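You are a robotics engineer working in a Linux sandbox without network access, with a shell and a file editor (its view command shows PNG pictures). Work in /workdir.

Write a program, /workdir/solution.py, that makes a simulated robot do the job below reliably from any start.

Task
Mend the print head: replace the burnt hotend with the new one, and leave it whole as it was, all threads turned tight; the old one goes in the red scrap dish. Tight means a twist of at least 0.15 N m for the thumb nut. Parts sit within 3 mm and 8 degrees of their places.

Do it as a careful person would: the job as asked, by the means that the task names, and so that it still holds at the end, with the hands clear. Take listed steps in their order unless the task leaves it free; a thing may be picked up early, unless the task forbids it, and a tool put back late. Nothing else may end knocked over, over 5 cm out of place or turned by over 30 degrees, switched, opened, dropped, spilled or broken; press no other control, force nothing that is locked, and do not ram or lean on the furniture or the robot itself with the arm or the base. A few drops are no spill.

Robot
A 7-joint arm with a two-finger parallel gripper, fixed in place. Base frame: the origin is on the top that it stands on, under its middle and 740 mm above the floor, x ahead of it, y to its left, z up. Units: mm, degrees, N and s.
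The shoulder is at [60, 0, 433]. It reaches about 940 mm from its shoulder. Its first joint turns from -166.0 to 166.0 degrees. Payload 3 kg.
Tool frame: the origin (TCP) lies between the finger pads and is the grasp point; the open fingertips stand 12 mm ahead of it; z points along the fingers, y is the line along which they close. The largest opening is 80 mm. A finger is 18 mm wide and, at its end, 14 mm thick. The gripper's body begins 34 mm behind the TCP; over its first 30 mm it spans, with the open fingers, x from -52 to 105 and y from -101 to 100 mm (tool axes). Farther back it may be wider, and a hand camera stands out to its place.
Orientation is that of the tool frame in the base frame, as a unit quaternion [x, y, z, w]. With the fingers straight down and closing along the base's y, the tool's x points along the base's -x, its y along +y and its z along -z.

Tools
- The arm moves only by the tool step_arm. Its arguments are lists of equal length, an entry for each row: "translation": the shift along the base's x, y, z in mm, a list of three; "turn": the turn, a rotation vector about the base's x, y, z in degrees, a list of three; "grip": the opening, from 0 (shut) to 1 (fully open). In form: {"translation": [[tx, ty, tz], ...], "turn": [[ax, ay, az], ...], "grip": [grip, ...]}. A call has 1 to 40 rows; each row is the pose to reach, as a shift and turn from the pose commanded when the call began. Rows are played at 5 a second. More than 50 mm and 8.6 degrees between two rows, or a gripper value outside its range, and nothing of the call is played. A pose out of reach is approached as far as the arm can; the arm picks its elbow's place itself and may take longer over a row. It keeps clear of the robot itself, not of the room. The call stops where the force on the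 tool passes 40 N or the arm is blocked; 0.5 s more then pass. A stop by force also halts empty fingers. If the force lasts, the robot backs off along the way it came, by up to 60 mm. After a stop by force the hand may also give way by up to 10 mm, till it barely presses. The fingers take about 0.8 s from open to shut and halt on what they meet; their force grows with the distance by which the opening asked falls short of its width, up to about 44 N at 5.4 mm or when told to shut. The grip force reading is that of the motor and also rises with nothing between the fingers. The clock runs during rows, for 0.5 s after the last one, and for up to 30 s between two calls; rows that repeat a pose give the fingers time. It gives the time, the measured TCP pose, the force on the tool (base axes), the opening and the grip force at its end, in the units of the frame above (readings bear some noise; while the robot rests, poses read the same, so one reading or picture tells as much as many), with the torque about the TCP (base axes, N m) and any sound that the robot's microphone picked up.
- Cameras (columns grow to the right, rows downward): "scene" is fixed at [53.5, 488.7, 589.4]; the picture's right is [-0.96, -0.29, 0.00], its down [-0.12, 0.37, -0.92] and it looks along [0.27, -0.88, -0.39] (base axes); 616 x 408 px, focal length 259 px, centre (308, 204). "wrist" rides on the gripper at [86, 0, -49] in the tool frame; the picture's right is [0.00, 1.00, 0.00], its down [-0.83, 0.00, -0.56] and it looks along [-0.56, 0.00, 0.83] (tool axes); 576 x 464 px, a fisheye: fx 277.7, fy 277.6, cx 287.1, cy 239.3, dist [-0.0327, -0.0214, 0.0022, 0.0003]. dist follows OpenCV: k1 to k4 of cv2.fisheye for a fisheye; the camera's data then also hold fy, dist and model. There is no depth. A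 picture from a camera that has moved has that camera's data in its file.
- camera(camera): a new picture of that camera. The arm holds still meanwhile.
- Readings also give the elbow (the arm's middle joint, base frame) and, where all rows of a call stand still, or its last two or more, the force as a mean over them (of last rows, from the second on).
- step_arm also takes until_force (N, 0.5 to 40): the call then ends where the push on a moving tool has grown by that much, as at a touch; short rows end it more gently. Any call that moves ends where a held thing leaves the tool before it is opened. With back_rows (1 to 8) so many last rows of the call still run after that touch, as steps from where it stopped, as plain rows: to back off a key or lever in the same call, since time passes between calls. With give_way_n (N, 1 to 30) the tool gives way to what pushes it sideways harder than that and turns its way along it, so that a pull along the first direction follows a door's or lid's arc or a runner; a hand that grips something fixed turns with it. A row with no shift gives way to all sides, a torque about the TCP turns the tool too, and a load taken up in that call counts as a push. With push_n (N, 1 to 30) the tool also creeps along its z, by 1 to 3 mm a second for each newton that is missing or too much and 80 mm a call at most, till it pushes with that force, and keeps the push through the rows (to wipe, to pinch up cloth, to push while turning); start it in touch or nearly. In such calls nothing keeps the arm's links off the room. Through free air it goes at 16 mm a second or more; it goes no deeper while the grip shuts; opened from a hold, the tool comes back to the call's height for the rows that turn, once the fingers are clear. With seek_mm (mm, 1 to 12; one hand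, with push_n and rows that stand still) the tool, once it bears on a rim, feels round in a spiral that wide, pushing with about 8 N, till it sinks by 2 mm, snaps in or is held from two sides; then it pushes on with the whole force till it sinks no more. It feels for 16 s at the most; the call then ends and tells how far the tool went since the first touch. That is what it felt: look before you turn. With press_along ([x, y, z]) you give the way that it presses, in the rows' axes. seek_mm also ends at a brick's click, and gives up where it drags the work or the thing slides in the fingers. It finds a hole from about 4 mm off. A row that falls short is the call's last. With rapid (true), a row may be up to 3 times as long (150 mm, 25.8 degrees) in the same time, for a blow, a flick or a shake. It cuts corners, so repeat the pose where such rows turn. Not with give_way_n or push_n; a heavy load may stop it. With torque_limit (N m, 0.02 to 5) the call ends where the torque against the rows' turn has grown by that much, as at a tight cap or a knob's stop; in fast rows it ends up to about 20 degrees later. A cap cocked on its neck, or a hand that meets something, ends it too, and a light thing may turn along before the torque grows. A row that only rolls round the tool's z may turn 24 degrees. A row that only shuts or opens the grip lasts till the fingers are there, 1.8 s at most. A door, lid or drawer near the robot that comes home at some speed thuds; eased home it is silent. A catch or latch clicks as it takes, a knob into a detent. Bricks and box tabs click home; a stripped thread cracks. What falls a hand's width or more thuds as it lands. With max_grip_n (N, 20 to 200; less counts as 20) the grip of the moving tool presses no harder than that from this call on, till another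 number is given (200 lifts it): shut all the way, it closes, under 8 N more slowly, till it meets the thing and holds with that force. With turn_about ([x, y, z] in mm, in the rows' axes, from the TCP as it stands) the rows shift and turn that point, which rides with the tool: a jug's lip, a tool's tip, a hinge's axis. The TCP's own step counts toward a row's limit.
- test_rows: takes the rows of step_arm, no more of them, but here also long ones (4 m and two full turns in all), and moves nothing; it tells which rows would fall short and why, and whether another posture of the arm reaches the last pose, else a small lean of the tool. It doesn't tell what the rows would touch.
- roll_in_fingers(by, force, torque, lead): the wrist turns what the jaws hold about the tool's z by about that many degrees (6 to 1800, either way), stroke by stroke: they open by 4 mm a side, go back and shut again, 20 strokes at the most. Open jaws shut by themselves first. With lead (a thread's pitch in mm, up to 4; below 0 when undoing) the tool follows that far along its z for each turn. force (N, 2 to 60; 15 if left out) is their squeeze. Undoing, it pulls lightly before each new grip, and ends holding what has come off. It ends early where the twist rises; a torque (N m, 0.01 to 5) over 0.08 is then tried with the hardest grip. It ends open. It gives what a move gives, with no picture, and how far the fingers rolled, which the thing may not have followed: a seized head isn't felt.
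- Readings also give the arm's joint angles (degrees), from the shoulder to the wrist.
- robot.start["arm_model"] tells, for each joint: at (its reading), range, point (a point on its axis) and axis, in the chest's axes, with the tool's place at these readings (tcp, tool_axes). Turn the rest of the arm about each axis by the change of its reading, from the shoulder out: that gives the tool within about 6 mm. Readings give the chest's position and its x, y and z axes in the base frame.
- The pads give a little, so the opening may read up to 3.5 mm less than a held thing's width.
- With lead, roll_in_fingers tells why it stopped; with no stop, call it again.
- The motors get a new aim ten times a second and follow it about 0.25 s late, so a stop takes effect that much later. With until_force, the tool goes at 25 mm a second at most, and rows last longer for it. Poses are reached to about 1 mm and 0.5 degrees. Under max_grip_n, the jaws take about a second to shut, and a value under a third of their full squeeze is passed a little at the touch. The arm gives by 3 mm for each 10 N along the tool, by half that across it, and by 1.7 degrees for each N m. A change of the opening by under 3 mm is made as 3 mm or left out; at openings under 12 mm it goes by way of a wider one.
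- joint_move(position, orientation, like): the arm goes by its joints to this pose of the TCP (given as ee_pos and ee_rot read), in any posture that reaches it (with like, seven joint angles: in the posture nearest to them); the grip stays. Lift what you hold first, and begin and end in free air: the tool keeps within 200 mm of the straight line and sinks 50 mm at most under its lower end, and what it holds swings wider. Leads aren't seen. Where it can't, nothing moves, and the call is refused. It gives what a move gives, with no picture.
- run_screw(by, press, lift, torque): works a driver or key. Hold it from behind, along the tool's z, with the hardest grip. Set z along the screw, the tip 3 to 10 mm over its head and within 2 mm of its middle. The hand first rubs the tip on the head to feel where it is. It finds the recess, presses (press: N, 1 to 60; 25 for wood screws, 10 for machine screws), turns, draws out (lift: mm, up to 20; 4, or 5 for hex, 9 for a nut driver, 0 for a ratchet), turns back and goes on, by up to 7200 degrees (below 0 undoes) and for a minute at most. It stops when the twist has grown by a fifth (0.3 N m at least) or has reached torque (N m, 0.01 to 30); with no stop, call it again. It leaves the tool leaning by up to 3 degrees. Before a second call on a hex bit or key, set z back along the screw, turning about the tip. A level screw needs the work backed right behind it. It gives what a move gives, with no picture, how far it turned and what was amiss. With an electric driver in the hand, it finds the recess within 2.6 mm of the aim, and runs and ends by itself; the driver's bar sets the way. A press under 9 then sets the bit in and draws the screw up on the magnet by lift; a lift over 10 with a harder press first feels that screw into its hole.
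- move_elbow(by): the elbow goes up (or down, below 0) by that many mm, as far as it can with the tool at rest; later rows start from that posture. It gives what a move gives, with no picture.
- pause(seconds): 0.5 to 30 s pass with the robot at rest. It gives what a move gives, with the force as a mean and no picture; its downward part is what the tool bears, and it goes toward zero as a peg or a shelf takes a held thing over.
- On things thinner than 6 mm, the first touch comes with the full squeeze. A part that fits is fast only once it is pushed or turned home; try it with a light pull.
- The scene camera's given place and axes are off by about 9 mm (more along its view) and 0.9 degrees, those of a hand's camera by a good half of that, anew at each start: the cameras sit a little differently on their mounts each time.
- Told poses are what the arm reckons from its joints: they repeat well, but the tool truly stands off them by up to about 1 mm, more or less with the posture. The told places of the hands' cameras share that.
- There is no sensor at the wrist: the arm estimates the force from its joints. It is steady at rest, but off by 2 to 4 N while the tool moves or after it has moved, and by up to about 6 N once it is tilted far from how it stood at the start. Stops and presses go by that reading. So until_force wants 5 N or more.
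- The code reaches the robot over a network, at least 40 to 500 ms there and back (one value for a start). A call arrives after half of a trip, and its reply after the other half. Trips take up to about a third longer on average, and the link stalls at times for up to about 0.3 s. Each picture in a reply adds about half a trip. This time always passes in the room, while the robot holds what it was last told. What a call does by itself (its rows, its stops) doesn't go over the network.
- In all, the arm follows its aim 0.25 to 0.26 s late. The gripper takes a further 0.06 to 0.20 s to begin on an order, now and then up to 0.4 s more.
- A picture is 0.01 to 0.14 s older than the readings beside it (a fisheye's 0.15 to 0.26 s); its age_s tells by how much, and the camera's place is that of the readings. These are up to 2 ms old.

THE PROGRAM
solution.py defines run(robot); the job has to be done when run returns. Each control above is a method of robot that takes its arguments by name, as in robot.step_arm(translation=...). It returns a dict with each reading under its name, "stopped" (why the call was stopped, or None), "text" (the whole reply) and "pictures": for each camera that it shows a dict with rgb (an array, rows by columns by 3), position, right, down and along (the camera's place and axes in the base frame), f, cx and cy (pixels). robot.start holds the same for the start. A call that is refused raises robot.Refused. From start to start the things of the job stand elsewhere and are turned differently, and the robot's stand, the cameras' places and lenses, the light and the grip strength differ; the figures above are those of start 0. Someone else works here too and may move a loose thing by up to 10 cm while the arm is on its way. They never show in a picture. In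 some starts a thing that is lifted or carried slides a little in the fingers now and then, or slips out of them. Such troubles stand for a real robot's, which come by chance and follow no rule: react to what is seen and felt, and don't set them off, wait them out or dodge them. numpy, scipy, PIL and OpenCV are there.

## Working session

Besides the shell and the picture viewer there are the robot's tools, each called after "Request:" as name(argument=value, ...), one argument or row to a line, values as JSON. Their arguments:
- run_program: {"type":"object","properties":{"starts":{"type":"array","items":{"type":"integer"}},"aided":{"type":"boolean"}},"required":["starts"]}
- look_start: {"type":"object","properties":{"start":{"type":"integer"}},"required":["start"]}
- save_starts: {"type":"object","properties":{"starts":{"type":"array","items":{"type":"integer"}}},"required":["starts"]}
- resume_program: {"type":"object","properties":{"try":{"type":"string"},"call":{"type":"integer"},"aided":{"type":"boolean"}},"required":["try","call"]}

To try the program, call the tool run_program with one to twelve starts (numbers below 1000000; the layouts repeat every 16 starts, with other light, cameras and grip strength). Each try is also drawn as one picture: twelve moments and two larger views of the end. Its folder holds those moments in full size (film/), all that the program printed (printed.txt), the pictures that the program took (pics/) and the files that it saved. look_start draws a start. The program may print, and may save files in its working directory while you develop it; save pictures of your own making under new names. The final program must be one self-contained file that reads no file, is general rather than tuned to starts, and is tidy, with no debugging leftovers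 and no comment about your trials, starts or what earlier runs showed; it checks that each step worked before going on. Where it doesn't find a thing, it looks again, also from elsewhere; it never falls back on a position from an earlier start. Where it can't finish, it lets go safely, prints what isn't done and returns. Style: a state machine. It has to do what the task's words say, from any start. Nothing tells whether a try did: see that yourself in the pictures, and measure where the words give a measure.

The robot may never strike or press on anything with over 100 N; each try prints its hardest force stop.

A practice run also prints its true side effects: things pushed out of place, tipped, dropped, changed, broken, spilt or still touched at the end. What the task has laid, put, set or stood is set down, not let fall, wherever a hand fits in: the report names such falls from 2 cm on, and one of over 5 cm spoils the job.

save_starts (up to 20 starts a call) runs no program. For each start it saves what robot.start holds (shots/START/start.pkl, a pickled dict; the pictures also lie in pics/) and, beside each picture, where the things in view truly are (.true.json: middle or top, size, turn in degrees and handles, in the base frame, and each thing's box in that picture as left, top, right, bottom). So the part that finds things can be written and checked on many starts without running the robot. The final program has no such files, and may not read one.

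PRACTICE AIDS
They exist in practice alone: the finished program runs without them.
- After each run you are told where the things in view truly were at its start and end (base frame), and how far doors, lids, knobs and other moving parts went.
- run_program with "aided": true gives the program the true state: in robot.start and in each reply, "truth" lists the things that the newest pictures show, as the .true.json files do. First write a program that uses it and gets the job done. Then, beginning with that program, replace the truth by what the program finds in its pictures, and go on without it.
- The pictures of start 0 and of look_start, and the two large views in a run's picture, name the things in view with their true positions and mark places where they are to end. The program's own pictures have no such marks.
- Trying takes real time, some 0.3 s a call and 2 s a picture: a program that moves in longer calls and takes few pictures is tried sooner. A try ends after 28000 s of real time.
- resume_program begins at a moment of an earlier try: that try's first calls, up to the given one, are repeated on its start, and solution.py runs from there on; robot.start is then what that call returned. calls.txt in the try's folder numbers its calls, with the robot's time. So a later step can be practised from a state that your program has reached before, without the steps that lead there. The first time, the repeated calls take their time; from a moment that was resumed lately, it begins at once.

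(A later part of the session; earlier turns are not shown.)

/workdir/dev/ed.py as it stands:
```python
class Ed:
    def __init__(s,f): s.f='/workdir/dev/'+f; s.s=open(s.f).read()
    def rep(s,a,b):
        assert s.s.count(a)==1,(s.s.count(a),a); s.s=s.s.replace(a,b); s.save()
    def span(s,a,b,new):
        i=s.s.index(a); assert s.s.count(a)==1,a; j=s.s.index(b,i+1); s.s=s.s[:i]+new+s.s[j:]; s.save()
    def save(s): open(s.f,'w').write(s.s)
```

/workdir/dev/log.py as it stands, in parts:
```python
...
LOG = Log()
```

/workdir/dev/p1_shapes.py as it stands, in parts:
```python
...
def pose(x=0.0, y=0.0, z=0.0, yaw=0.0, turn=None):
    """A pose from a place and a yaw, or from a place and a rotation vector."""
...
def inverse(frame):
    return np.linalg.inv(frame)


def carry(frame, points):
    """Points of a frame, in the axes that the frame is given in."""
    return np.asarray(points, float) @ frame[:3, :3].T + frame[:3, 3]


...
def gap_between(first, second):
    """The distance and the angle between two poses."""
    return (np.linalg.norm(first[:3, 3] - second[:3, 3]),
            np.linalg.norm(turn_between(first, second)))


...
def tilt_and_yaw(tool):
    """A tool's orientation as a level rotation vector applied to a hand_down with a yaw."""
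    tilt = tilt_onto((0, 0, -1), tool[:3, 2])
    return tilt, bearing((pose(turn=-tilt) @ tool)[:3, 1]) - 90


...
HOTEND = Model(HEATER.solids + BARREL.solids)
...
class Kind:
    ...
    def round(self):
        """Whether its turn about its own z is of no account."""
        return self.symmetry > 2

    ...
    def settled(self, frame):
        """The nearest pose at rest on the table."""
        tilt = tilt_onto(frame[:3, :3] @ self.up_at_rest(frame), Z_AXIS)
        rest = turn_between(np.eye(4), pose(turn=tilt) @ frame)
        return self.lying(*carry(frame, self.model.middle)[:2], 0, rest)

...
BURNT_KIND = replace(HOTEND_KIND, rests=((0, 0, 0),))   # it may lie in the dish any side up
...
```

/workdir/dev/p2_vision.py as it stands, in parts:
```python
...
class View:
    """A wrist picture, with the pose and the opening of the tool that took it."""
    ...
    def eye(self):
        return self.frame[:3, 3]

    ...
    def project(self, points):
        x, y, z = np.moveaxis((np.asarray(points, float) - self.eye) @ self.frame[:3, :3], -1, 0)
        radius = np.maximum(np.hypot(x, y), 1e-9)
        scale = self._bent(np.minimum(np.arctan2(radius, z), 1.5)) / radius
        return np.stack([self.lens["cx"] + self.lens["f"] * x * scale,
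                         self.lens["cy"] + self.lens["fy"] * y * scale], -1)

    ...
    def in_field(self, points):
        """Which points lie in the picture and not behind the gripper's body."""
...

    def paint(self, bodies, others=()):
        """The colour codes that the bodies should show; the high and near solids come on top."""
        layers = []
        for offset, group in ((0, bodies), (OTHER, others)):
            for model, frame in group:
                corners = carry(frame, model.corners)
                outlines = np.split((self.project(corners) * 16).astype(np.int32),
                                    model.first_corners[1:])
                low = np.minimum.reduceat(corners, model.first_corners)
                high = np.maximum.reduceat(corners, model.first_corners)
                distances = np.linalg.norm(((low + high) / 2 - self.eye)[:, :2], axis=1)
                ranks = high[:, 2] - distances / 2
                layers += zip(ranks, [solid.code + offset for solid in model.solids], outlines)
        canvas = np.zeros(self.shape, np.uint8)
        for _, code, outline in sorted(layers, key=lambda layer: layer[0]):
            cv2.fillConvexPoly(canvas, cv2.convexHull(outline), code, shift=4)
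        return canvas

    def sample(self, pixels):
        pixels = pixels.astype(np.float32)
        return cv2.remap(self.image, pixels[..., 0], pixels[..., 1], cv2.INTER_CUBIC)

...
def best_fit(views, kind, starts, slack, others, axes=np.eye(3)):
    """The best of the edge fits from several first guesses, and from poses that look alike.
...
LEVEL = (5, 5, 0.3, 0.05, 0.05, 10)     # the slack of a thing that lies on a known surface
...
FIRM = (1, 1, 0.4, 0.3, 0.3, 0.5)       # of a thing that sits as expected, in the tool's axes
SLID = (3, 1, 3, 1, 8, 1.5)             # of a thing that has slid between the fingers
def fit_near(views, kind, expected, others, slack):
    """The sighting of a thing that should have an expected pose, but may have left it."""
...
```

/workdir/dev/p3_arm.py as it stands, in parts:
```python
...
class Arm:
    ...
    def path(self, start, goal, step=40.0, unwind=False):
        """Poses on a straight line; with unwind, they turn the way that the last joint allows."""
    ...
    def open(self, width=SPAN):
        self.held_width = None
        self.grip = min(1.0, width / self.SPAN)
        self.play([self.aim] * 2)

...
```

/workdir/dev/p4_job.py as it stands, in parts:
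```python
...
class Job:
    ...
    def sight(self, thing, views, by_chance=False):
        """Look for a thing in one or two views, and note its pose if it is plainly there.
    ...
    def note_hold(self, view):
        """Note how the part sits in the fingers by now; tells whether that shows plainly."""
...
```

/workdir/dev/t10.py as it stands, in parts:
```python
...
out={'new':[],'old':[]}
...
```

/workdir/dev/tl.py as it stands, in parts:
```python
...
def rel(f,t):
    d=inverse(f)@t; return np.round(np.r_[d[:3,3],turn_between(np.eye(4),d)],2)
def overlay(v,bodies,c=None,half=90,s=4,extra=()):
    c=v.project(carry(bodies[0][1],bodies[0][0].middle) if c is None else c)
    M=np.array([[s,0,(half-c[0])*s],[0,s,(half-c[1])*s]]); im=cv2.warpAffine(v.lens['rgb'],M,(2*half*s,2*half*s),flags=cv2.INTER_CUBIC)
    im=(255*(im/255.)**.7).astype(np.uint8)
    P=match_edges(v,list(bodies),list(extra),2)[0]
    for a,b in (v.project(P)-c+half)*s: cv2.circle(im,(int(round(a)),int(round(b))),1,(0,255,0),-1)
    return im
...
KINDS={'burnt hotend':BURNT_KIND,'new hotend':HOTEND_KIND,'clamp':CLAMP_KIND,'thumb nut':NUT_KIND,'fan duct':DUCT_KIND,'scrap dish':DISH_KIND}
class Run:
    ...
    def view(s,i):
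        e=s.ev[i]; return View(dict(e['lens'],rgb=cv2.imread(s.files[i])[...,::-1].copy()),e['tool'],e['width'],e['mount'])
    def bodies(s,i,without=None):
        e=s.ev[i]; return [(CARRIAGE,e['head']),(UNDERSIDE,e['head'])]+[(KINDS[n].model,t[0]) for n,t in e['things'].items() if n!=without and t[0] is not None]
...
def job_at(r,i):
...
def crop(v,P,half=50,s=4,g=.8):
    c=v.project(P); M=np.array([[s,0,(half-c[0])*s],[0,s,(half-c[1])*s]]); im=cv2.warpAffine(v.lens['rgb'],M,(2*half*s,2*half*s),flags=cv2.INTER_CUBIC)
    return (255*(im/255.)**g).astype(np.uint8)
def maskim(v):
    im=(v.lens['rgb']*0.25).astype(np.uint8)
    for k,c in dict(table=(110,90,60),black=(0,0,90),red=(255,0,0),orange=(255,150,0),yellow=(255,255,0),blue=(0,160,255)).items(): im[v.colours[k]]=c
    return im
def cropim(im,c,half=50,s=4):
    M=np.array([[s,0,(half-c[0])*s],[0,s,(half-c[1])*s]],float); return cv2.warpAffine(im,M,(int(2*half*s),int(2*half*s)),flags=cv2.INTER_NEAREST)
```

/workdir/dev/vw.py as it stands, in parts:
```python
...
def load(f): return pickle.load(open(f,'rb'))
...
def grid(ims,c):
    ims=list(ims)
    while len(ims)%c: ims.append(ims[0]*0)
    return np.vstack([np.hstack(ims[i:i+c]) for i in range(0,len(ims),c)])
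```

```bash
cd /workdir/dev; cat > t11.py <<'E'
exec(open('/workdir/dev/tl.py').read())
import json
r=Run('050_start2000'); v0=r.view(13); cam=inverse(v0.tool)@v0.told
def view49(n,w=20.8):
    d='/workdir/runs/049_start2000/pics/'
    p=json.load(open(d+f'{n:03d}_wrist.json')); p['rgb']=cv2.imread(d+f'{n:03d}_wrist.png')[...,::-1].copy()
    v=View(p,np.eye(4),w,np.eye(4)); t=v.told@inverse(cam); t[:3,:3]=Rotation.from_matrix(t[:3,:3]).as_matrix()
    return View(p,t,w,r.ev[13]['mount'])
E
python - <<'E'
exec(open('/workdir/dev/t11.py').read())
LOG.out=print
ims=[]
j=job_at(r,13)
for n in (119,124):
    v=view49(n); j.arm.tool=v.tool; h=j.hold; j.note_hold(v); print(rel(h,j.hold)); j.sight(j.dish,[v])
    ims+=[overlay(v,[(HOTEND,v.tool@h)],half=90,s=3),overlay(v,[(HOTEND,v.tool@j.hold)],c=carry(v.tool@h,HOTEND.middle),half=90,s=3),cropim(maskim(v),v.project(carry(v.tool@h,HOTEND.middle)),90,3)]
save('a',grid(ims,3))
E
```

```text
    firm [-0.6   0.47 -0.47  0.03  0.02  0.02] 0.45 0.59 moved [-0.53  0.85 -1.65  0.79 -0.04 -0.2 ] 0.52 0.6
    held burnt hotend [-0.6   0.47 -0.47  0.03  0.02  0.02] vs usual [-0.6   0.47 -0.47  0.03  0.02  0.02] 0.45 0.59 
[-0.6   0.47 -0.47  0.03  0.02  0.02]
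    sight scrap dish [291.09 -12.02  -0.58   0.01   0.01  27.49] 0.37 0.96 
    firm [ 0.1   0.34 -0.17  0.09  0.03 -0.22] 0.44 0.59 moved [ 0.04  0.32 -1.17  0.56  0.13 -0.23] 0.51 0.6
    held burnt hotend [ 0.1   0.34 -0.17  0.09  0.03 -0.22] vs usual [-0.51  0.81 -0.63  0.12  0.05 -0.21] 0.44 0.59 
[ 0.1   0.34 -0.17  0.09  0.03 -0.22]
    sight scrap dish [289.57 -11.71  -0.15   0.     0.01  27.7 ] 0.26 0.96 
```

View /workdir/view/a.png

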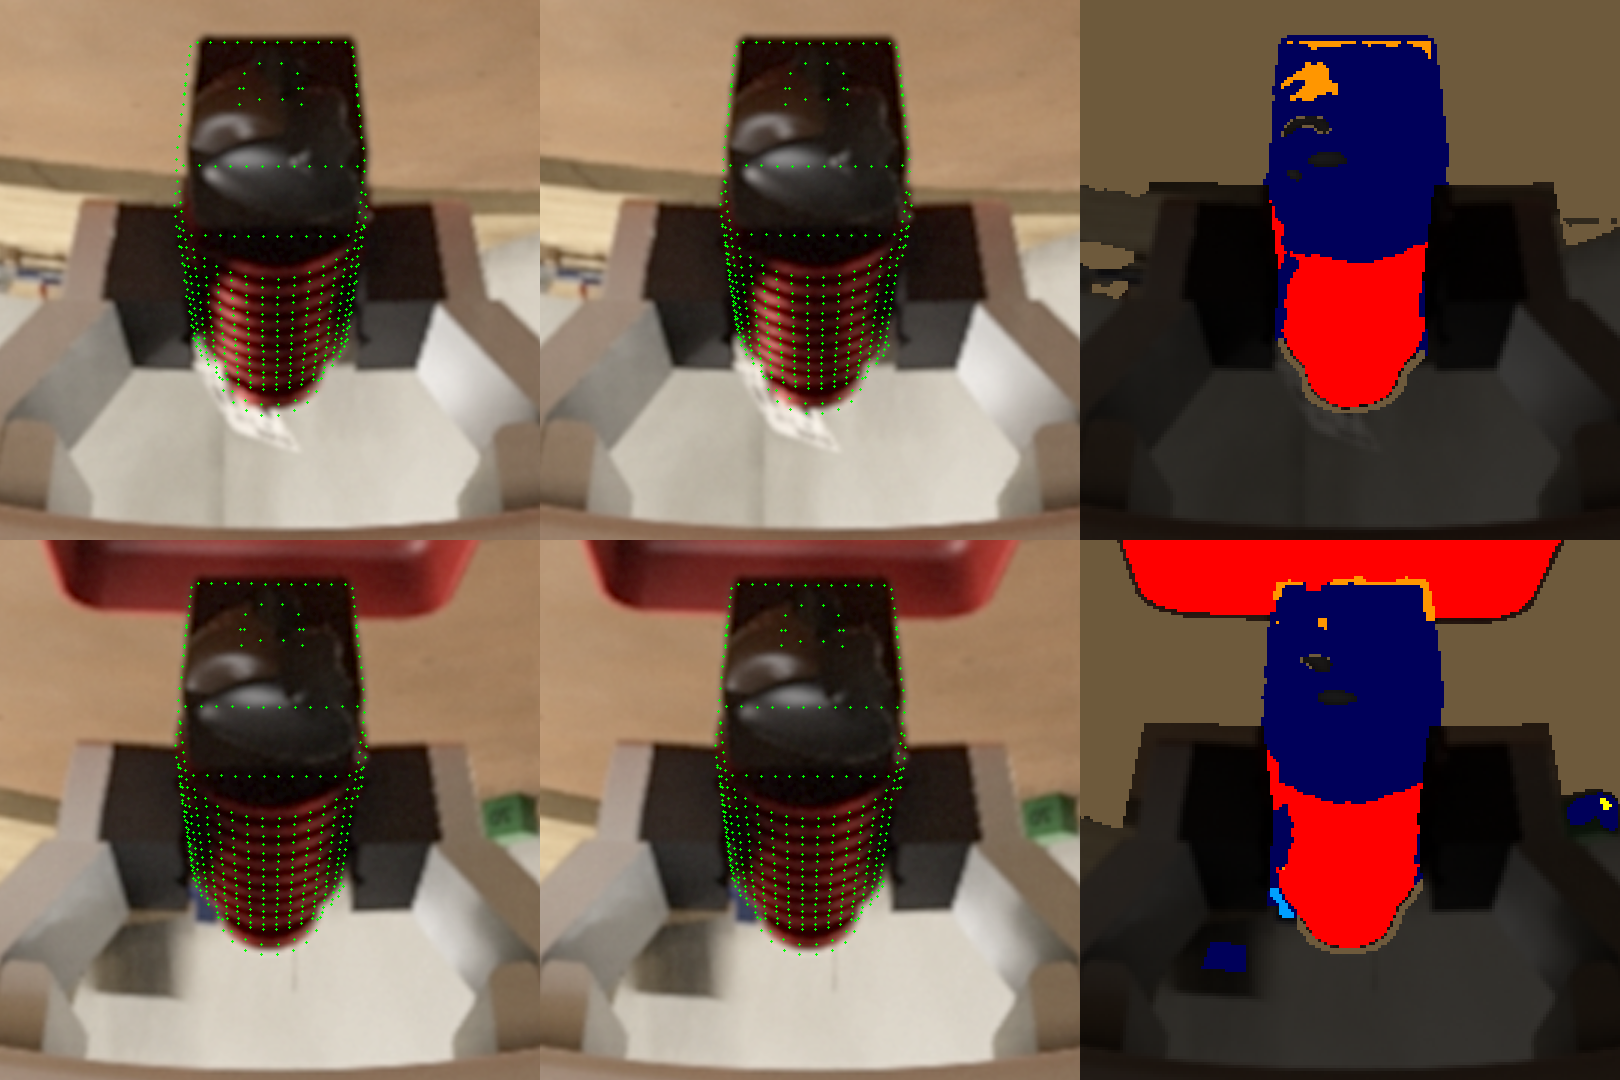

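```bash
cd /workdir/dev; python - <<'E'
exec(open('/workdir/dev/t11.py').read())
j=job_at(r,13); dish=r.ev[14]['things']['scrap dish'][0]
for n in (119,124):
    v=view49(n); print(n,carry(inverse(dish)@v.tool@j.hold,HOTEND.middle), tilt_and_yaw(v.tool))
LOG.out=print
rng=np.random.default_rng(0); h0=j.hold
v=view49(119); j.arm.tool=v.tool
for k in range(8):
    j.hold=h0@pose(*rng.normal(0,.2,3),turn=rng.normal(0,.2,3)); j.note_hold(v)
E
grep -h "held burnt" -B1 ../runs/0[345]*/log.txt | grep firm | python -c "
import sys,re,numpy as np
n=0
for l in sys.stdin:
    a=[float(x) for x in re.findall(r'-?\d+\.?\d*',l)]; n+=1
    if np.linalg.norm(a[8:11])>4 or np.linalg.norm(a[11:14])>6: print(l.strip(), round(a[14]+a[15]-a[6]-a[7],2))
print(n)"; echo; grep -h "held new\|held fan\|held clamp\|held thumb" ../runs/0[345]*/log.txt | python -c "
import sys,re,numpy as np
n=0
for l in sys.stdin:
    a=[float(x) for x in re.findall(r'-?\d+\.?\d*',l)]; n+=1
    if np.linalg.norm(a[:3])>4: print(re.sub(' +',' ',l.strip()))
print(n)"
```

```text
119 [-19.82   2.54 115.96] (array([  7.44, -26.77,   0.  ]), np.float64(15.385597100750942))
124 [-39.05  -1.24 109.99] (array([ 10.64, -18.13,   0.  ]), np.float64(30.30696303812043))
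    firm [-0.61  0.36 -0.5   0.03  0.02 -0.01] 0.45 0.59 moved [-0.55  0.85 -1.76  0.74 -0.   -0.27] 0.52 0.6
    held burnt hotend [-0.61  0.36 -0.5   0.03  0.02 -0.01] vs usual [-0.59  0.33 -0.38  0.05 -0.09  0.06] 0.45 0.59 
    firm [-0.82  0.3  -0.4   0.06  0.02 -0.02] 0.45 0.6 moved [-0.78  0.68 -1.51  1.02  0.01 -0.23] 0.52 0.6
    held burnt hotend [-0.82  0.3  -0.4   0.06  0.02 -0.02] vs usual [-0.56  0.48 -0.54 -0.19 -0.1  -0.02] 0.45 0.6 
    firm [-0.13  0.62 -0.31  0.07  0.03  0.06] 0.46 0.59 moved [-0.08  0.84 -1.36  0.9   0.05 -0.13] 0.52 0.6
    held burnt hotend [-0.13  0.62 -0.31  0.07  0.03  0.06] vs usual [-0.59  0.57 -0.56 -0.07 -0.08 -0.01] 0.46 0.59 
    firm [-0.69  0.48 -0.49  0.01  0.02 -0.03] 0.45 0.59 moved [-0.63  0.58 -1.59  0.46  0.13 -0.27] 0.52 0.6
    held burnt hotend [-0.69  0.48 -0.49  0.01  0.02 -0.03] vs usual [-0.61  0.69 -0.51  0.28 -0.11  0.04] 0.45 0.59 
    firm [-0.77  0.44 -0.36  0.05  0.02 -0.03] 0.45 0.59 moved [-0.69  0.85 -1.49  1.01 -0.03 -0.25] 0.52 0.6
    held burnt hotend [-0.77  0.44 -0.36  0.05  0.02 -0.03] vs usual [-0.59  0.46 -0.51 -0.13 -0.07  0.02] 0.45 0.59 
    firm [-0.43  0.6  -0.45  0.03  0.02 -0.01] 0.46 0.59 moved [-0.34  0.89 -1.62  0.67 -0.08 -0.25] 0.52 0.6
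    held burnt hotend [-0.43  0.6  -0.45  0.03  0.02 -0.01] vs usual [-0.63  0.56 -0.48  0.14  0.06  0.06] 0.46 0.59 
    firm [-0.48  0.45 -0.52 -0.03  0.02 -0.14] 0.45 0.59 moved [ -0.37  17.23  -3.89 -11.04   0.35  -0.98] 0.39 0.79
    held burnt hotend [ -0.37  17.23  -3.89 -11.04   0.35  -0.98] vs usual [ -0.57  17.22  -3.64 -10.74   0.07  -0.7 ] 0.39 0.79 
    firm [-0.96  0.16 -0.45  0.03  0.02 -0.19] 0.45 0.59 moved [-0.82  0.73 -1.7   0.91 -0.17 -0.58] 0.52 0.6
    held burnt hotend [-0.96  0.16 -0.45  0.03  0.02 -0.19] vs usual [-0.69  0.31 -0.39 -0.04  0.31  0.21] 0.45 0.59 
firm [-0.52 -0.35  0.06 -0.07  0.02  0.26] 0.22 0.59 moved [  3.34   1.36  -2.22   0.19 -16.32  -0.32] 0.56 0.7 0.45
firm [-0.33 -0.15  0.39 -0.1  -0.04  0.46] 0.48 0.68 moved [ 0.03  3.27 -3.01  1.84  0.31  0.26] 0.58 0.72 0.14
firm [ 0.51  0.37  0.09 -0.06  0.01  0.56] 0.45 0.57 moved [ 0.51 25.67 -6.8  -5.69  0.01 -0.93] 0.41 0.77 0.16
firm [-0.37  0.06  0.11  0.09 -0.02  0.13] 0.44 0.46 moved [-0.45 -7.47 -1.16  4.58  0.19 -0.1 ] 0.42 0.75 0.27
firm [ 1.16 -0.17  0.11  0.07 -0.02  0.23] 0.48 0.55 moved [ 0.52  9.85 -4.   -0.96 -0.18 -0.96] 0.38 0.71 0.06
firm [ 0.37  1.01 -0.46  0.29  0.04 -0.  ] 0.5 0.57 moved [ 1.35 29.86 -7.04 -0.09  0.01 -1.7 ] 0.34 0.82 0.09
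firm [-0.53  0.88 -0.06 -0.02  0.02  0.18] 0.5 0.6 moved [-0.59 19.   -4.55 -9.24 -0.05 -1.1 ] 0.4 0.79 0.09
86

held thumb nut [ 0.42 0.64 19.11 178.45 23.49 0.06] vs usual [ 0.42 0.64 13.61 178.45 23.49 0.06] 0.45 0.95
held thumb nut [ 0.32 0.49 24.4 175.01 1.66 -0.21] vs usual [ 0.31 11.2 -1.14 30.03 0.39 -1.22] 0.6 0.86
held thumb nut [ 0.47 -2.5 23.47 -174.09 0.17 0.65] vs usual [ 0.75 -2.72 17.93 -144.05 1.61 1.01] 0.67 0.95
held thumb nut [ -0.31 0.17 23.9 174.14 0.38 -1.06] vs usual [ 0.28 11.18 -1.51 30.07 0.24 -1.65] 0.59 0.86
held thumb nut [ 0.65 -1.42 23.96 -174.18 -0.24 0.88] vs usual [ 0.81 -2.07 18.51 -144.09 1.78 0.89] 0.65 0.96
held thumb nut [ -0.33 0.98 23.83 174.23 0.01 -0.87] vs usual [ 0.36 11.12 -1.36 30.12 0.2 -1.51] 0.6 0.86
held thumb nut [ 0.34 -2.05 23.32 -174.21 -0.29 0.93] vs usual [ 0.56 -2.36 17.78 -144.07 1.53 0.87] 0.69 0.95
held thumb nut [ -0.09 0.18 23.78 174.35 0.12 -0.72] vs usual [ 0.36 11.45 -1.58 30.26 0.3 -1.36] 0.58 0.86
held thumb nut [ 0.36 -2.08 23.32 -174.57 0.16 0.86] vs usual [ 0.64 -2.1 17.5 -144.29 1.74 1.06] 0.67 0.95
held thumb nut [ 0.24 0.35 23.36 174.33 -0.25 -0.85] vs usual [ 0.73 11.24 -1.67 30.03 0.28 -1.3 ] 0.58 0.87
held thumb nut [ -0.04 -2.3 23.66 -174.27 -0.11 0.66] vs usual [ 0.61 -2.59 17.66 -144.23 1.47 0.82] 0.68 0.95
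held thumb nut [ 0.04 -0.07 23.84 174.4 -0.37 -0.84] vs usual [ 0.55 11.4 -1.64 30.16 0.07 -1.03] 0.59 0.86
held thumb nut [ 0.01 -2.35 23.9 -174.25 -0.11 0.67] vs usual [ 0.44 -2.65 17.84 -144.08 1.11 0.57] 0.68 0.95
held thumb nut [ 0.17 -0.07 24.06 174.24 0.01 -0.53] vs usual [ 0.55 11.52 -1.61 30.15 0.15 -0.94] 0.58 0.87
held thumb nut [ 0.06 -2.3 23.61 -174.18 -0.17 0.44] vs usual [ 0.53 -2.33 17.65 -144.02 0.99 0.46] 0.67 0.95
held thumb nut [ -0.75 1.49 18.14 -179.91 -0.03 -0.01] vs usual [-0.27 7.13 2.11 36.07 0.36 -0.78] 0.3 0.68
held thumb nut [ 0.59 -1.83 19.14 179.99 0.04 -0.21] vs usual [ 0.32 -5.63 16.49 -143.93 0.93 0.63] 0.53 0.95
held thumb nut [ -0.23 -0.6 24.98 176.59 -4.19 0.29] vs usual [ 0. 9.56 -3.34 32.7 -0.17 1.98] 0.58 0.83
held thumb nut [ 0.42 0.65 22.03 179.75 -0.88 0.24] vs usual [ 0.55 -1.78 15.56 -147.53 -1.85 -0.22] 0.66 0.96
held thumb nut [ 0.17 0.84 23.48 174.79 3.01 -0.96] vs usual [ 0.65 10.11 -4.71 27.28 -0.28 -0.71] 0.55 0.86
held thumb nut [ -0.11 -2.17 23.69 -174.71 -0.68 1.13] vs usual [ 0.33 -2.68 15.34 -147.42 0.1 0.42] 0.66 0.95
held thumb nut [ 0.1 0.09 23.85 174.92 0.86 -0.78] vs usual [ 0.32 10.09 -4.8 27.49 -0.02 -0.75] 0.58 0.65
held thumb nut [ 0.23 -2.09 23.6 -174.89 -0.74 0.9 ] vs usual [ 0.44 -2.66 15.17 -147.4 0.18 0.54] 0.67 0.95
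held thumb nut [ 0.23 1.43 22.03 -174.42 1.32 -1.49] vs usual [ 0.53 8.01 -4.17 38.18 1.11 0.97] 0.5 0.64
held thumb nut [ -0.56 2.89 19.53 171.67 -1.22 2.1 ] vs usual [ 0.4 -1.81 12.98 -150.14 0.27 -0.04] 0.71 0.96
held clamp [-3.34 -0.13 4.98 0.37 18.34 0.58] vs usual [ 1.03 -0.09 13.48 0.93 155.02 -0.21] 0.76 0.81
held fan duct [ 0.06 0.9 -12.49 1.01 -0.3 -0.09] vs usual [ 0.04 1. -12.77 1.26 -0.02 0. ] 0.67 0.8
held clamp [ 2.93 -0.58 -4.05 -0.2 -1.49 0.11] vs usual [ 2.99 -0.6 -4.37 -0.35 -1.51 0.28] 0.63 0.83
held new hotend [ 0.29 -4.64 -0.55 -0.27 0.04 0.46] vs usual [ -0.44 10.28 0.66 0.36 0.62 -179.78] 0.48 0.89
held thumb nut [-0.45 -2.33 -3.42 -3.94 -0.41 15.65] vs usual [-0.45 -2.33 -8.92 -3.94 -0.41 15.65] 0.63 0.92
held fan duct [ 0.1 0.31 -12.95 0.75 0.02 -0.23] vs usual [ 0.1 0.31 -12.95 0.75 0.02 -0.23] 0.65 0.81
held fan duct [ -0.11 -0.01 -10.86 0.63 0.06 0.13] vs usual [ -0.01 -0.07 -10.84 0.73 0.11 -0.05] 0.58 0.75
728
```

```bash
cd /workdir/dev; python - <<'E'
exec(open('/workdir/dev/t11.py').read())
j=job_at(r,13); v=view49(119)
pal={0:(60,60,60),1:(0,0,90),3:(200,200,200),4:(255,0,0)}
p=v.paint([(HOTEND,v.tool@j.hold)]); im=np.zeros(p.shape+(3,),np.uint8)
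for k,c in pal.items(): im[p==k]=c
c=v.project(carry(v.tool@j.hold,HOTEND.middle))
ims=[cropim(im,c,65,3),cropim(maskim(v),c,65,3)]
fs=sorted(int(os.path.basename(f)[:3]) for f in glob.glob('/workdir/runs/049_start2000/pics/*_wrist.png'))
n=0
for f in fs[30:]:
    v=view49(f,80); P=np.array([888,180,10.])
    if v.in_field(P[None])[0] and np.linalg.norm(v.eye-P)<260 and f>300:
        n+=1
        if n%2: continue
        im=crop(v,P,130,1.5) if 0 else cv2.resize(crop(v,P,130,2),(390,390)); cv2.putText(im,str(f),(5,20),0,.7,(255,255,0),2); ims.append(im)
save('a',grid(ims[:16],4))
E
```

```text
(no output)
```

View /workdir/view/a.png

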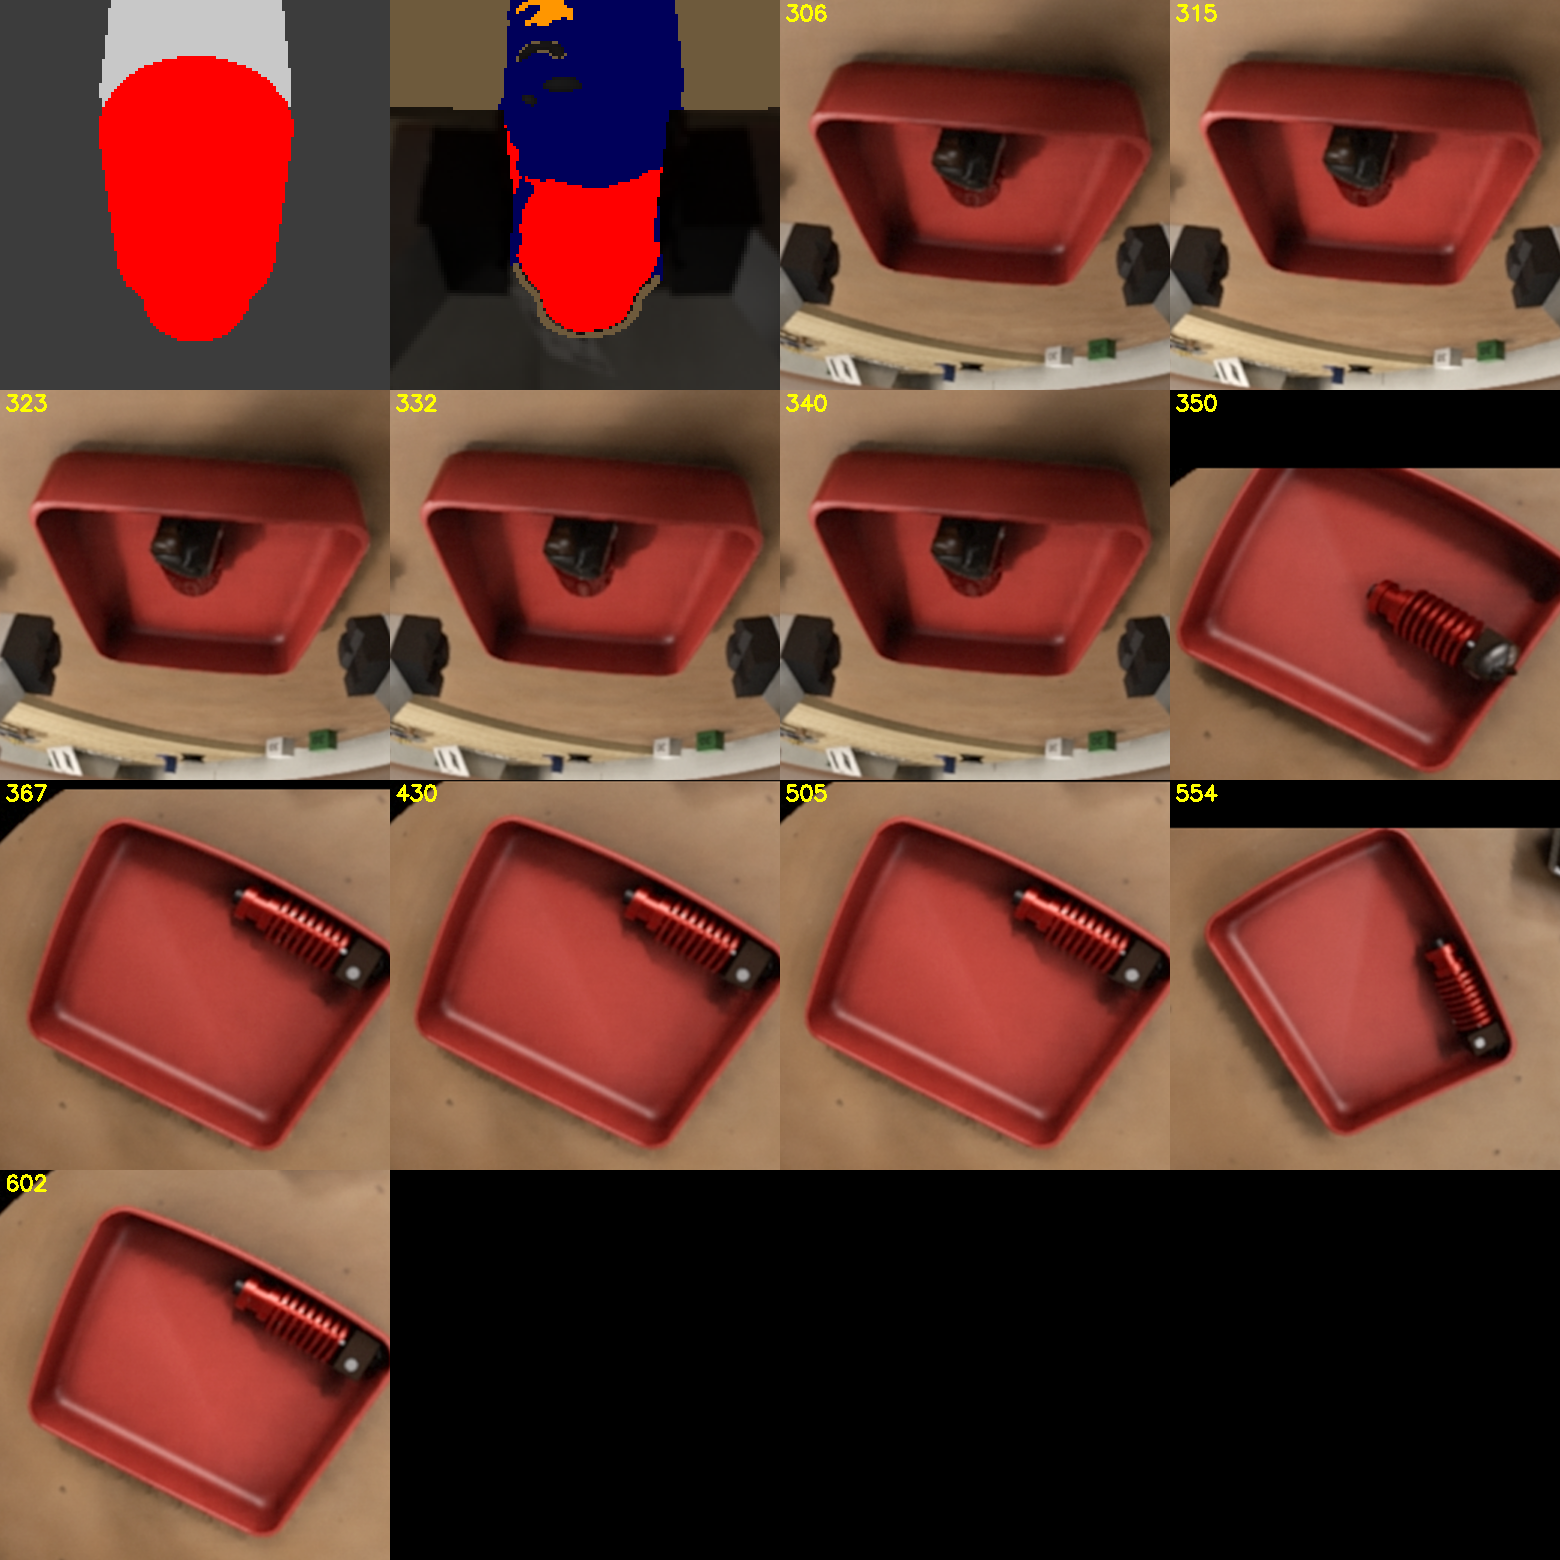

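```bash
cd /workdir/dev; cp p[1-4]_*.py bak2/; python - <<'E'
from ed import Ed
e=Ed('p2_vision.py')
e.rep('''                ranks = high[:, 2] - distances / 2
''','''                ranks = high[:, 2] - distances / 2
                if model is HOTEND:     # its solids stand in a row, however it slopes
                    along = ((low + high) / 2 - self.eye) @ frame[:3, 1]
                    ranks[np.argsort(-np.abs(along))] = np.sort(ranks)
''')
E
cat > t12.py <<'E'
# old against new painter: held hotends and hotends on the table
exec(open('/workdir/dev/tl.py').read())
ns={}; exec(''.join(open(f'/workdir/dev/bak2/{f}').read() for f in ('p1_shapes.py','p2_vision.py')),ns)
import inspect,textwrap
src=open('/workdir/dev/bak2/p2_vision.py').read(); i=src.index('    def paint('); k=src.index('    def sample(')
g=globals(); exec(textwrap.dedent(src[i:k]).replace('def paint','def old_paint'),g); new_paint=View.paint
part=int(sys.argv[1])
for d in sorted(glob.glob('/workdir/runs/04[238]_*')+glob.glob('/workdir/runs/050*'))[part::2]:
    if not os.path.exists(d+'/saves.pkl'): continue
    r=Run(os.path.basename(d))
    for i,e in enumerate(r.ev):
        if e['part'] not in ('new hotend','burnt hotend'): continue
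        kind=KINDS[e['part']]; out=[]
        fr,place,_=e['things'][e['part']]
        if e['hold'] is None and not (e['state']=='pick_up' and place=='TABLE'): continue
        for p in (old_paint,new_paint):
            View.paint=p; v=r.view(i); oth=r.bodies(i,e['part'])
            if e['hold'] is not None: s=fit_near([v],kind,v.tool@e['hold'],oth,SLID); ref=v.tool@e['hold']
            else: s=best_fit([v],kind,[kind.settled(fr)],LEVEL,oth); ref=fr
            out.append(s)
        a,b=out; print(os.path.basename(d),i,e['state'],e['part'][:3],*np.round([a.support,a.agreement,b.support,b.agreement,*gap_between(a.frame,b.frame),*gap_between(ref,b.frame)],2),flush=True)
E
(python t12.py 0 > /tmp/a0 & python t12.py 1 > /tmp/a1; wait); cat /tmp/a0 /tmp/a1 | python -c "
import sys,numpy as np,collections
G=collections.defaultdict(list)
for l in sys.stdin:
    w=l.split(); v=np.array(w[4:],float); G[w[2],w[3]].append(v)
    if v[4]>1 or v[5]>3 or v[3]<v[1]-0.04: print(l.strip())
for k,v in G.items(): v=np.array(v); print(k,len(v),'old',np.percentile(v[:,1],[0,10,50]).round(2),'new',np.percentile(v[:,3],[0,10,50]).round(2))
"
```

```text
042_start124 15 discard bur 0.41 0.77 0.56 0.67 25.42 6.37 1.5 0.77
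042_start124 16 discard bur 0.42 0.75 0.42 0.77 2.25 2.65 9.79 7.22
043_start146 15 pick_up new 0.27 0.55 0.26 0.55 3.5 0.36 7.14 28.18
('discard', 'bur') 41 old [0.49 0.53 0.68] new [0.52 0.6  0.68]
('pick_up', 'new') 133 old [0.   0.5  0.81] new [0.   0.5  0.81]
('insert', 'new') 37 old [0.48 0.61 0.67] new [0.48 0.61 0.67]
('park', 'new') 21 old [-0.11  0.3   0.75] new [-0.11  0.3   0.75]
('give_up', 'bur') 1 old [0.65 0.65 0.65] new [0.65 0.65 0.65]
```

```bash
cd /workdir/dev; python - <<'E'
exec(open('/workdir/dev/t11.py').read())
j=job_at(r,13)
LOG.out=lambda *a: print(*a) if 'firm' in a else None
rng=np.random.default_rng(0); h0=j.hold
v=view49(119); j.arm.tool=v.tool
for k in range(8):
    j.hold=h0@pose(*rng.normal(0,.2,3),turn=rng.normal(0,.2,3)); j.note_hold(v)
ims=[]
pal={0:(60,60,60),1:(0,0,90),3:(200,200,200),4:(255,0,0)}
for rr,i in ((r,13),(Run('042_start124'),15),(Run('042_start124'),16),(Run('048_start170'),13)):
    v=rr.view(i); e=rr.ev[i]; print(e['state']); h=inverse(BURNT_KIND.grip)
    f=best_fit([v],BURNT_KIND,[v.tool@h],FIRM,rr.bodies(i,'burnt hotend'),v.tool[:3,:3]).frame
    p=v.paint([(HOTEND,f)]); im=np.zeros(p.shape+(3,),np.uint8)
    for k,c in pal.items(): im[p==k]=c
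    im[~v.valid]//=3
    c=v.project(carry(f,HOTEND.middle))-(0,25)
    ims+=[cropim(im,c,80,2),cropim(maskim(v),c,80,2),cropim(v.lens['rgb'],c,80,2)]
save('a',grid(ims,6))
E
```

```text
    firm [-0.61  0.36 -0.5   0.03  0.02 -0.01] 0.45 0.65 moved [-0.56  0.82 -1.74  0.76  0.07 -0.29] 0.52 0.65Traceback (most recent call last):
  File "<stdin>", line 7, in <module>
  File "<string>", line 1632, in note_hold
  File "<string>", line 37, in held
  File "<string>", line 13, in note
  File "<stdin>", line 3, in <lambda>
ValueError: The truth value of an array with more than one element is ambiguous. Use a.any() or a.all()
```

View /workdir/view/a.png

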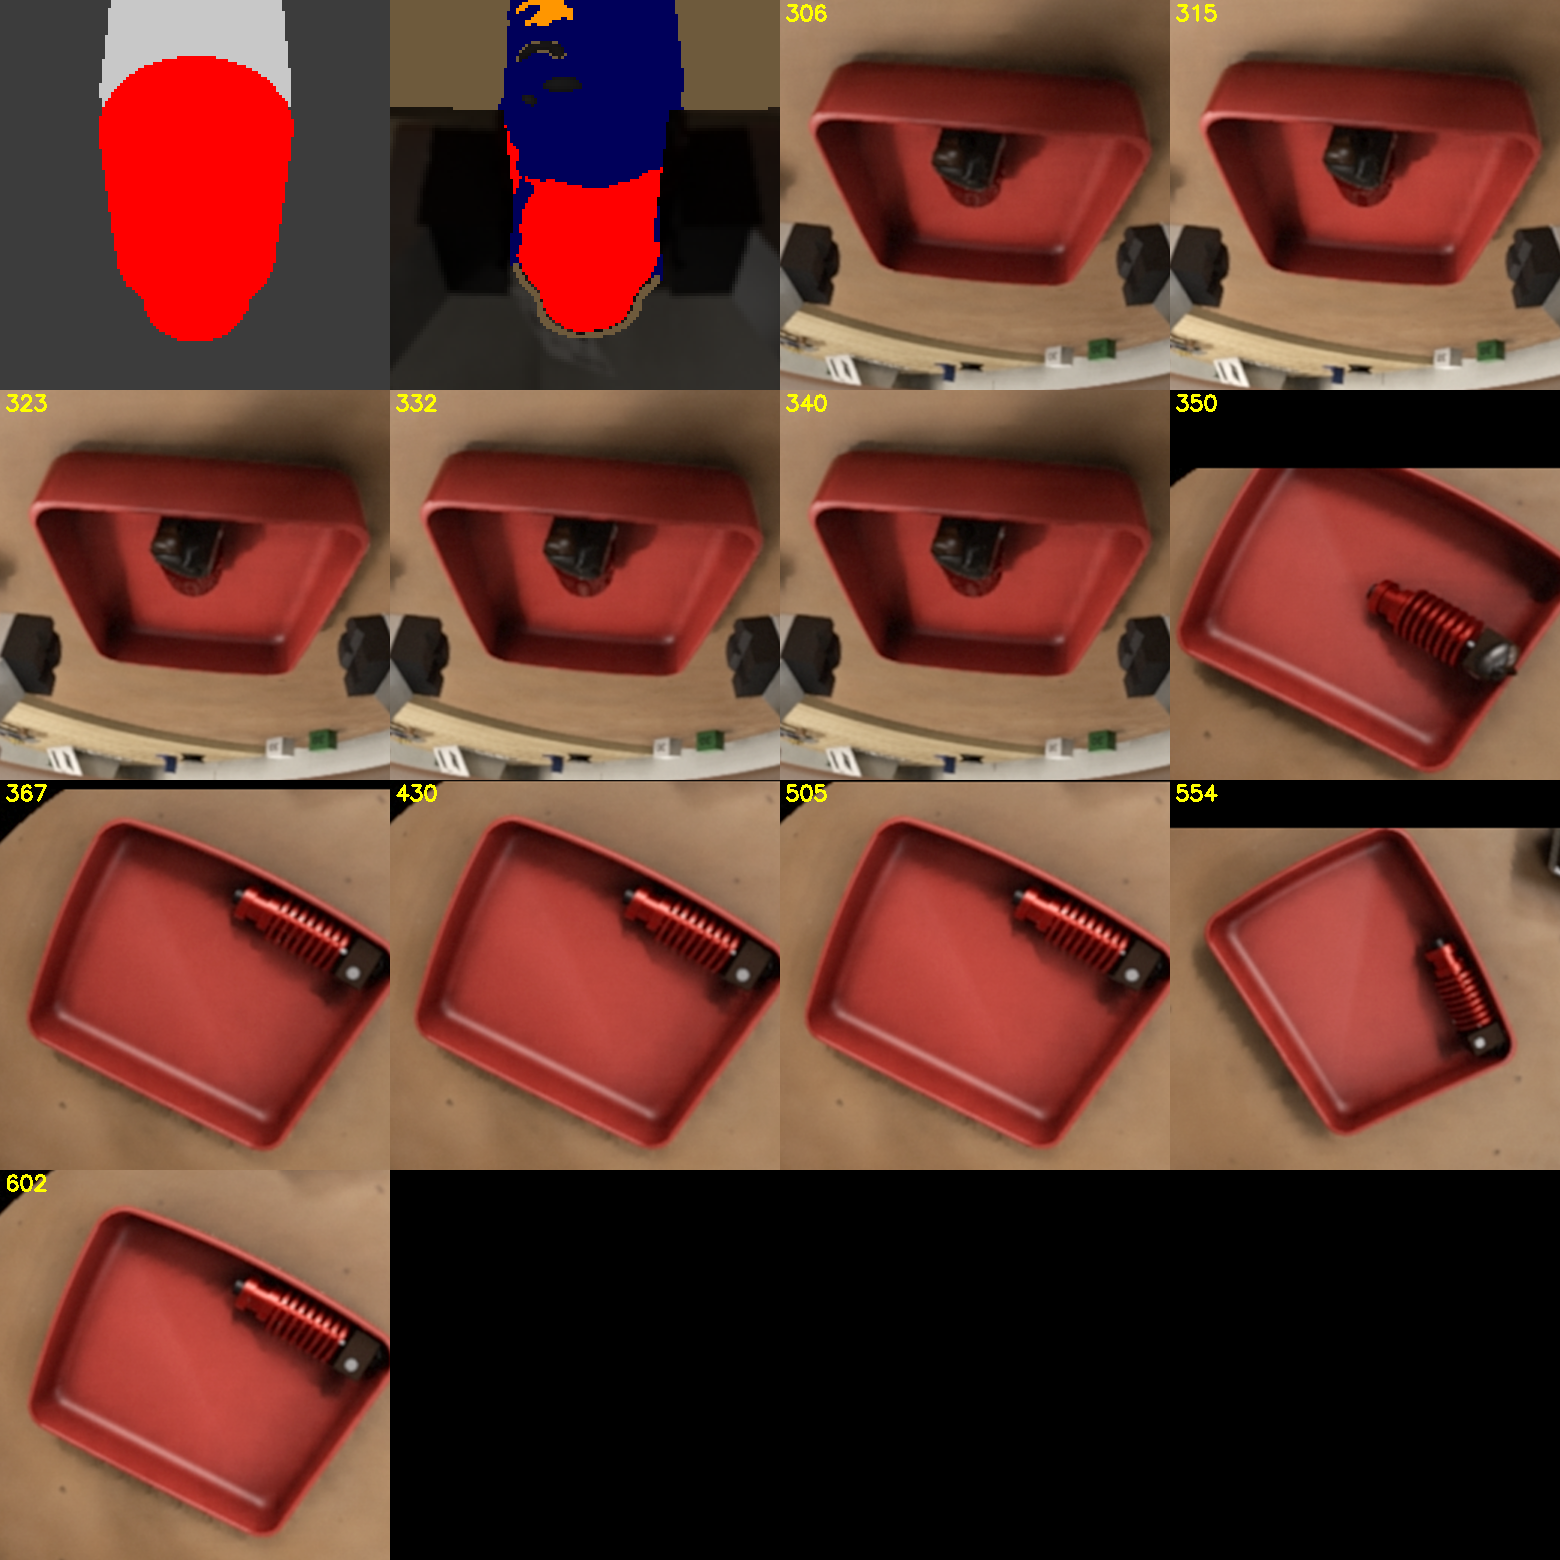

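```bash
cd /workdir/dev; cat > t13.py <<'E'
exec(open('/workdir/dev/t11.py').read())
j=job_at(r,13)
LOG.out=lambda *a: print(*a) if a[1]=='firm' else None
rng=np.random.default_rng(0); h0=j.hold
v=view49(119); j.arm.tool=v.tool
for k in range(8):
    j.hold=h0@pose(*rng.normal(0,.2,3),turn=rng.normal(0,.2,3)); j.note_hold(v)
ims=[]
pal={0:(60,60,60),1:(0,0,90),3:(200,200,200),4:(255,0,0)}
for rr,i in ((r,13),(Run('042_start124'),15),(Run('042_start124'),16),(Run('048_start170'),13)):
    v=rr.view(i); e=rr.ev[i]; print(e['state']); h=inverse(BURNT_KIND.grip)
    f=best_fit([v],BURNT_KIND,[v.tool@h],FIRM,rr.bodies(i,'burnt hotend'),v.tool[:3,:3]).frame
    p=v.paint([(HOTEND,f)]); im=np.zeros(p.shape+(3,),np.uint8)
    for k,c in pal.items(): im[p==k]=c
    im[~v.valid]//=3
    c=v.project(carry(f,HOTEND.middle))-(0,25)
    ims+=[cropim(im,c,80,2),cropim(maskim(v),c,80,2),cropim(v.lens['rgb'],c,80,2)]
save('a',grid(ims,6))
E
python t13.py
```

```text
    firm [-0.61  0.36 -0.5   0.03  0.02 -0.01] 0.45 0.65 moved [-0.56  0.82 -1.74  0.76  0.07 -0.29] 0.52 0.65
    firm [-0.82  0.3  -0.4   0.06  0.02 -0.02] 0.45 0.66 moved [-0.8   0.61 -1.47  1.    0.07 -0.2 ] 0.52 0.65
    firm [-0.13  0.62 -0.31  0.07  0.03  0.06] 0.46 0.65 moved [-0.08  0.84 -1.36  0.9   0.05 -0.13] 0.52 0.65
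    firm [-0.69  0.48 -0.49  0.01  0.02 -0.03] 0.45 0.65 moved [-0.63  0.58 -1.59  0.46  0.13 -0.27] 0.52 0.65
    firm [-0.77  0.44 -0.36  0.05  0.02 -0.03] 0.45 0.65 moved [-0.73  0.77 -1.45  0.96  0.1  -0.22] 0.52 0.65
    firm [-0.43  0.6  -0.45  0.03  0.02 -0.01] 0.46 0.65 moved [-0.35  0.83 -1.59  0.65 -0.   -0.27] 0.52 0.65
    firm [-0.48  0.45 -0.52 -0.03  0.02 -0.14] 0.45 0.65 moved [-0.41  0.8  -1.77  0.43  0.22 -0.49] 0.52 0.65
    firm [-0.96  0.16 -0.45  0.03  0.02 -0.19] 0.45 0.65 moved [-0.83  0.64 -1.67  0.81 -0.16 -0.58] 0.52 0.65
discard
discard
discard
discard
```

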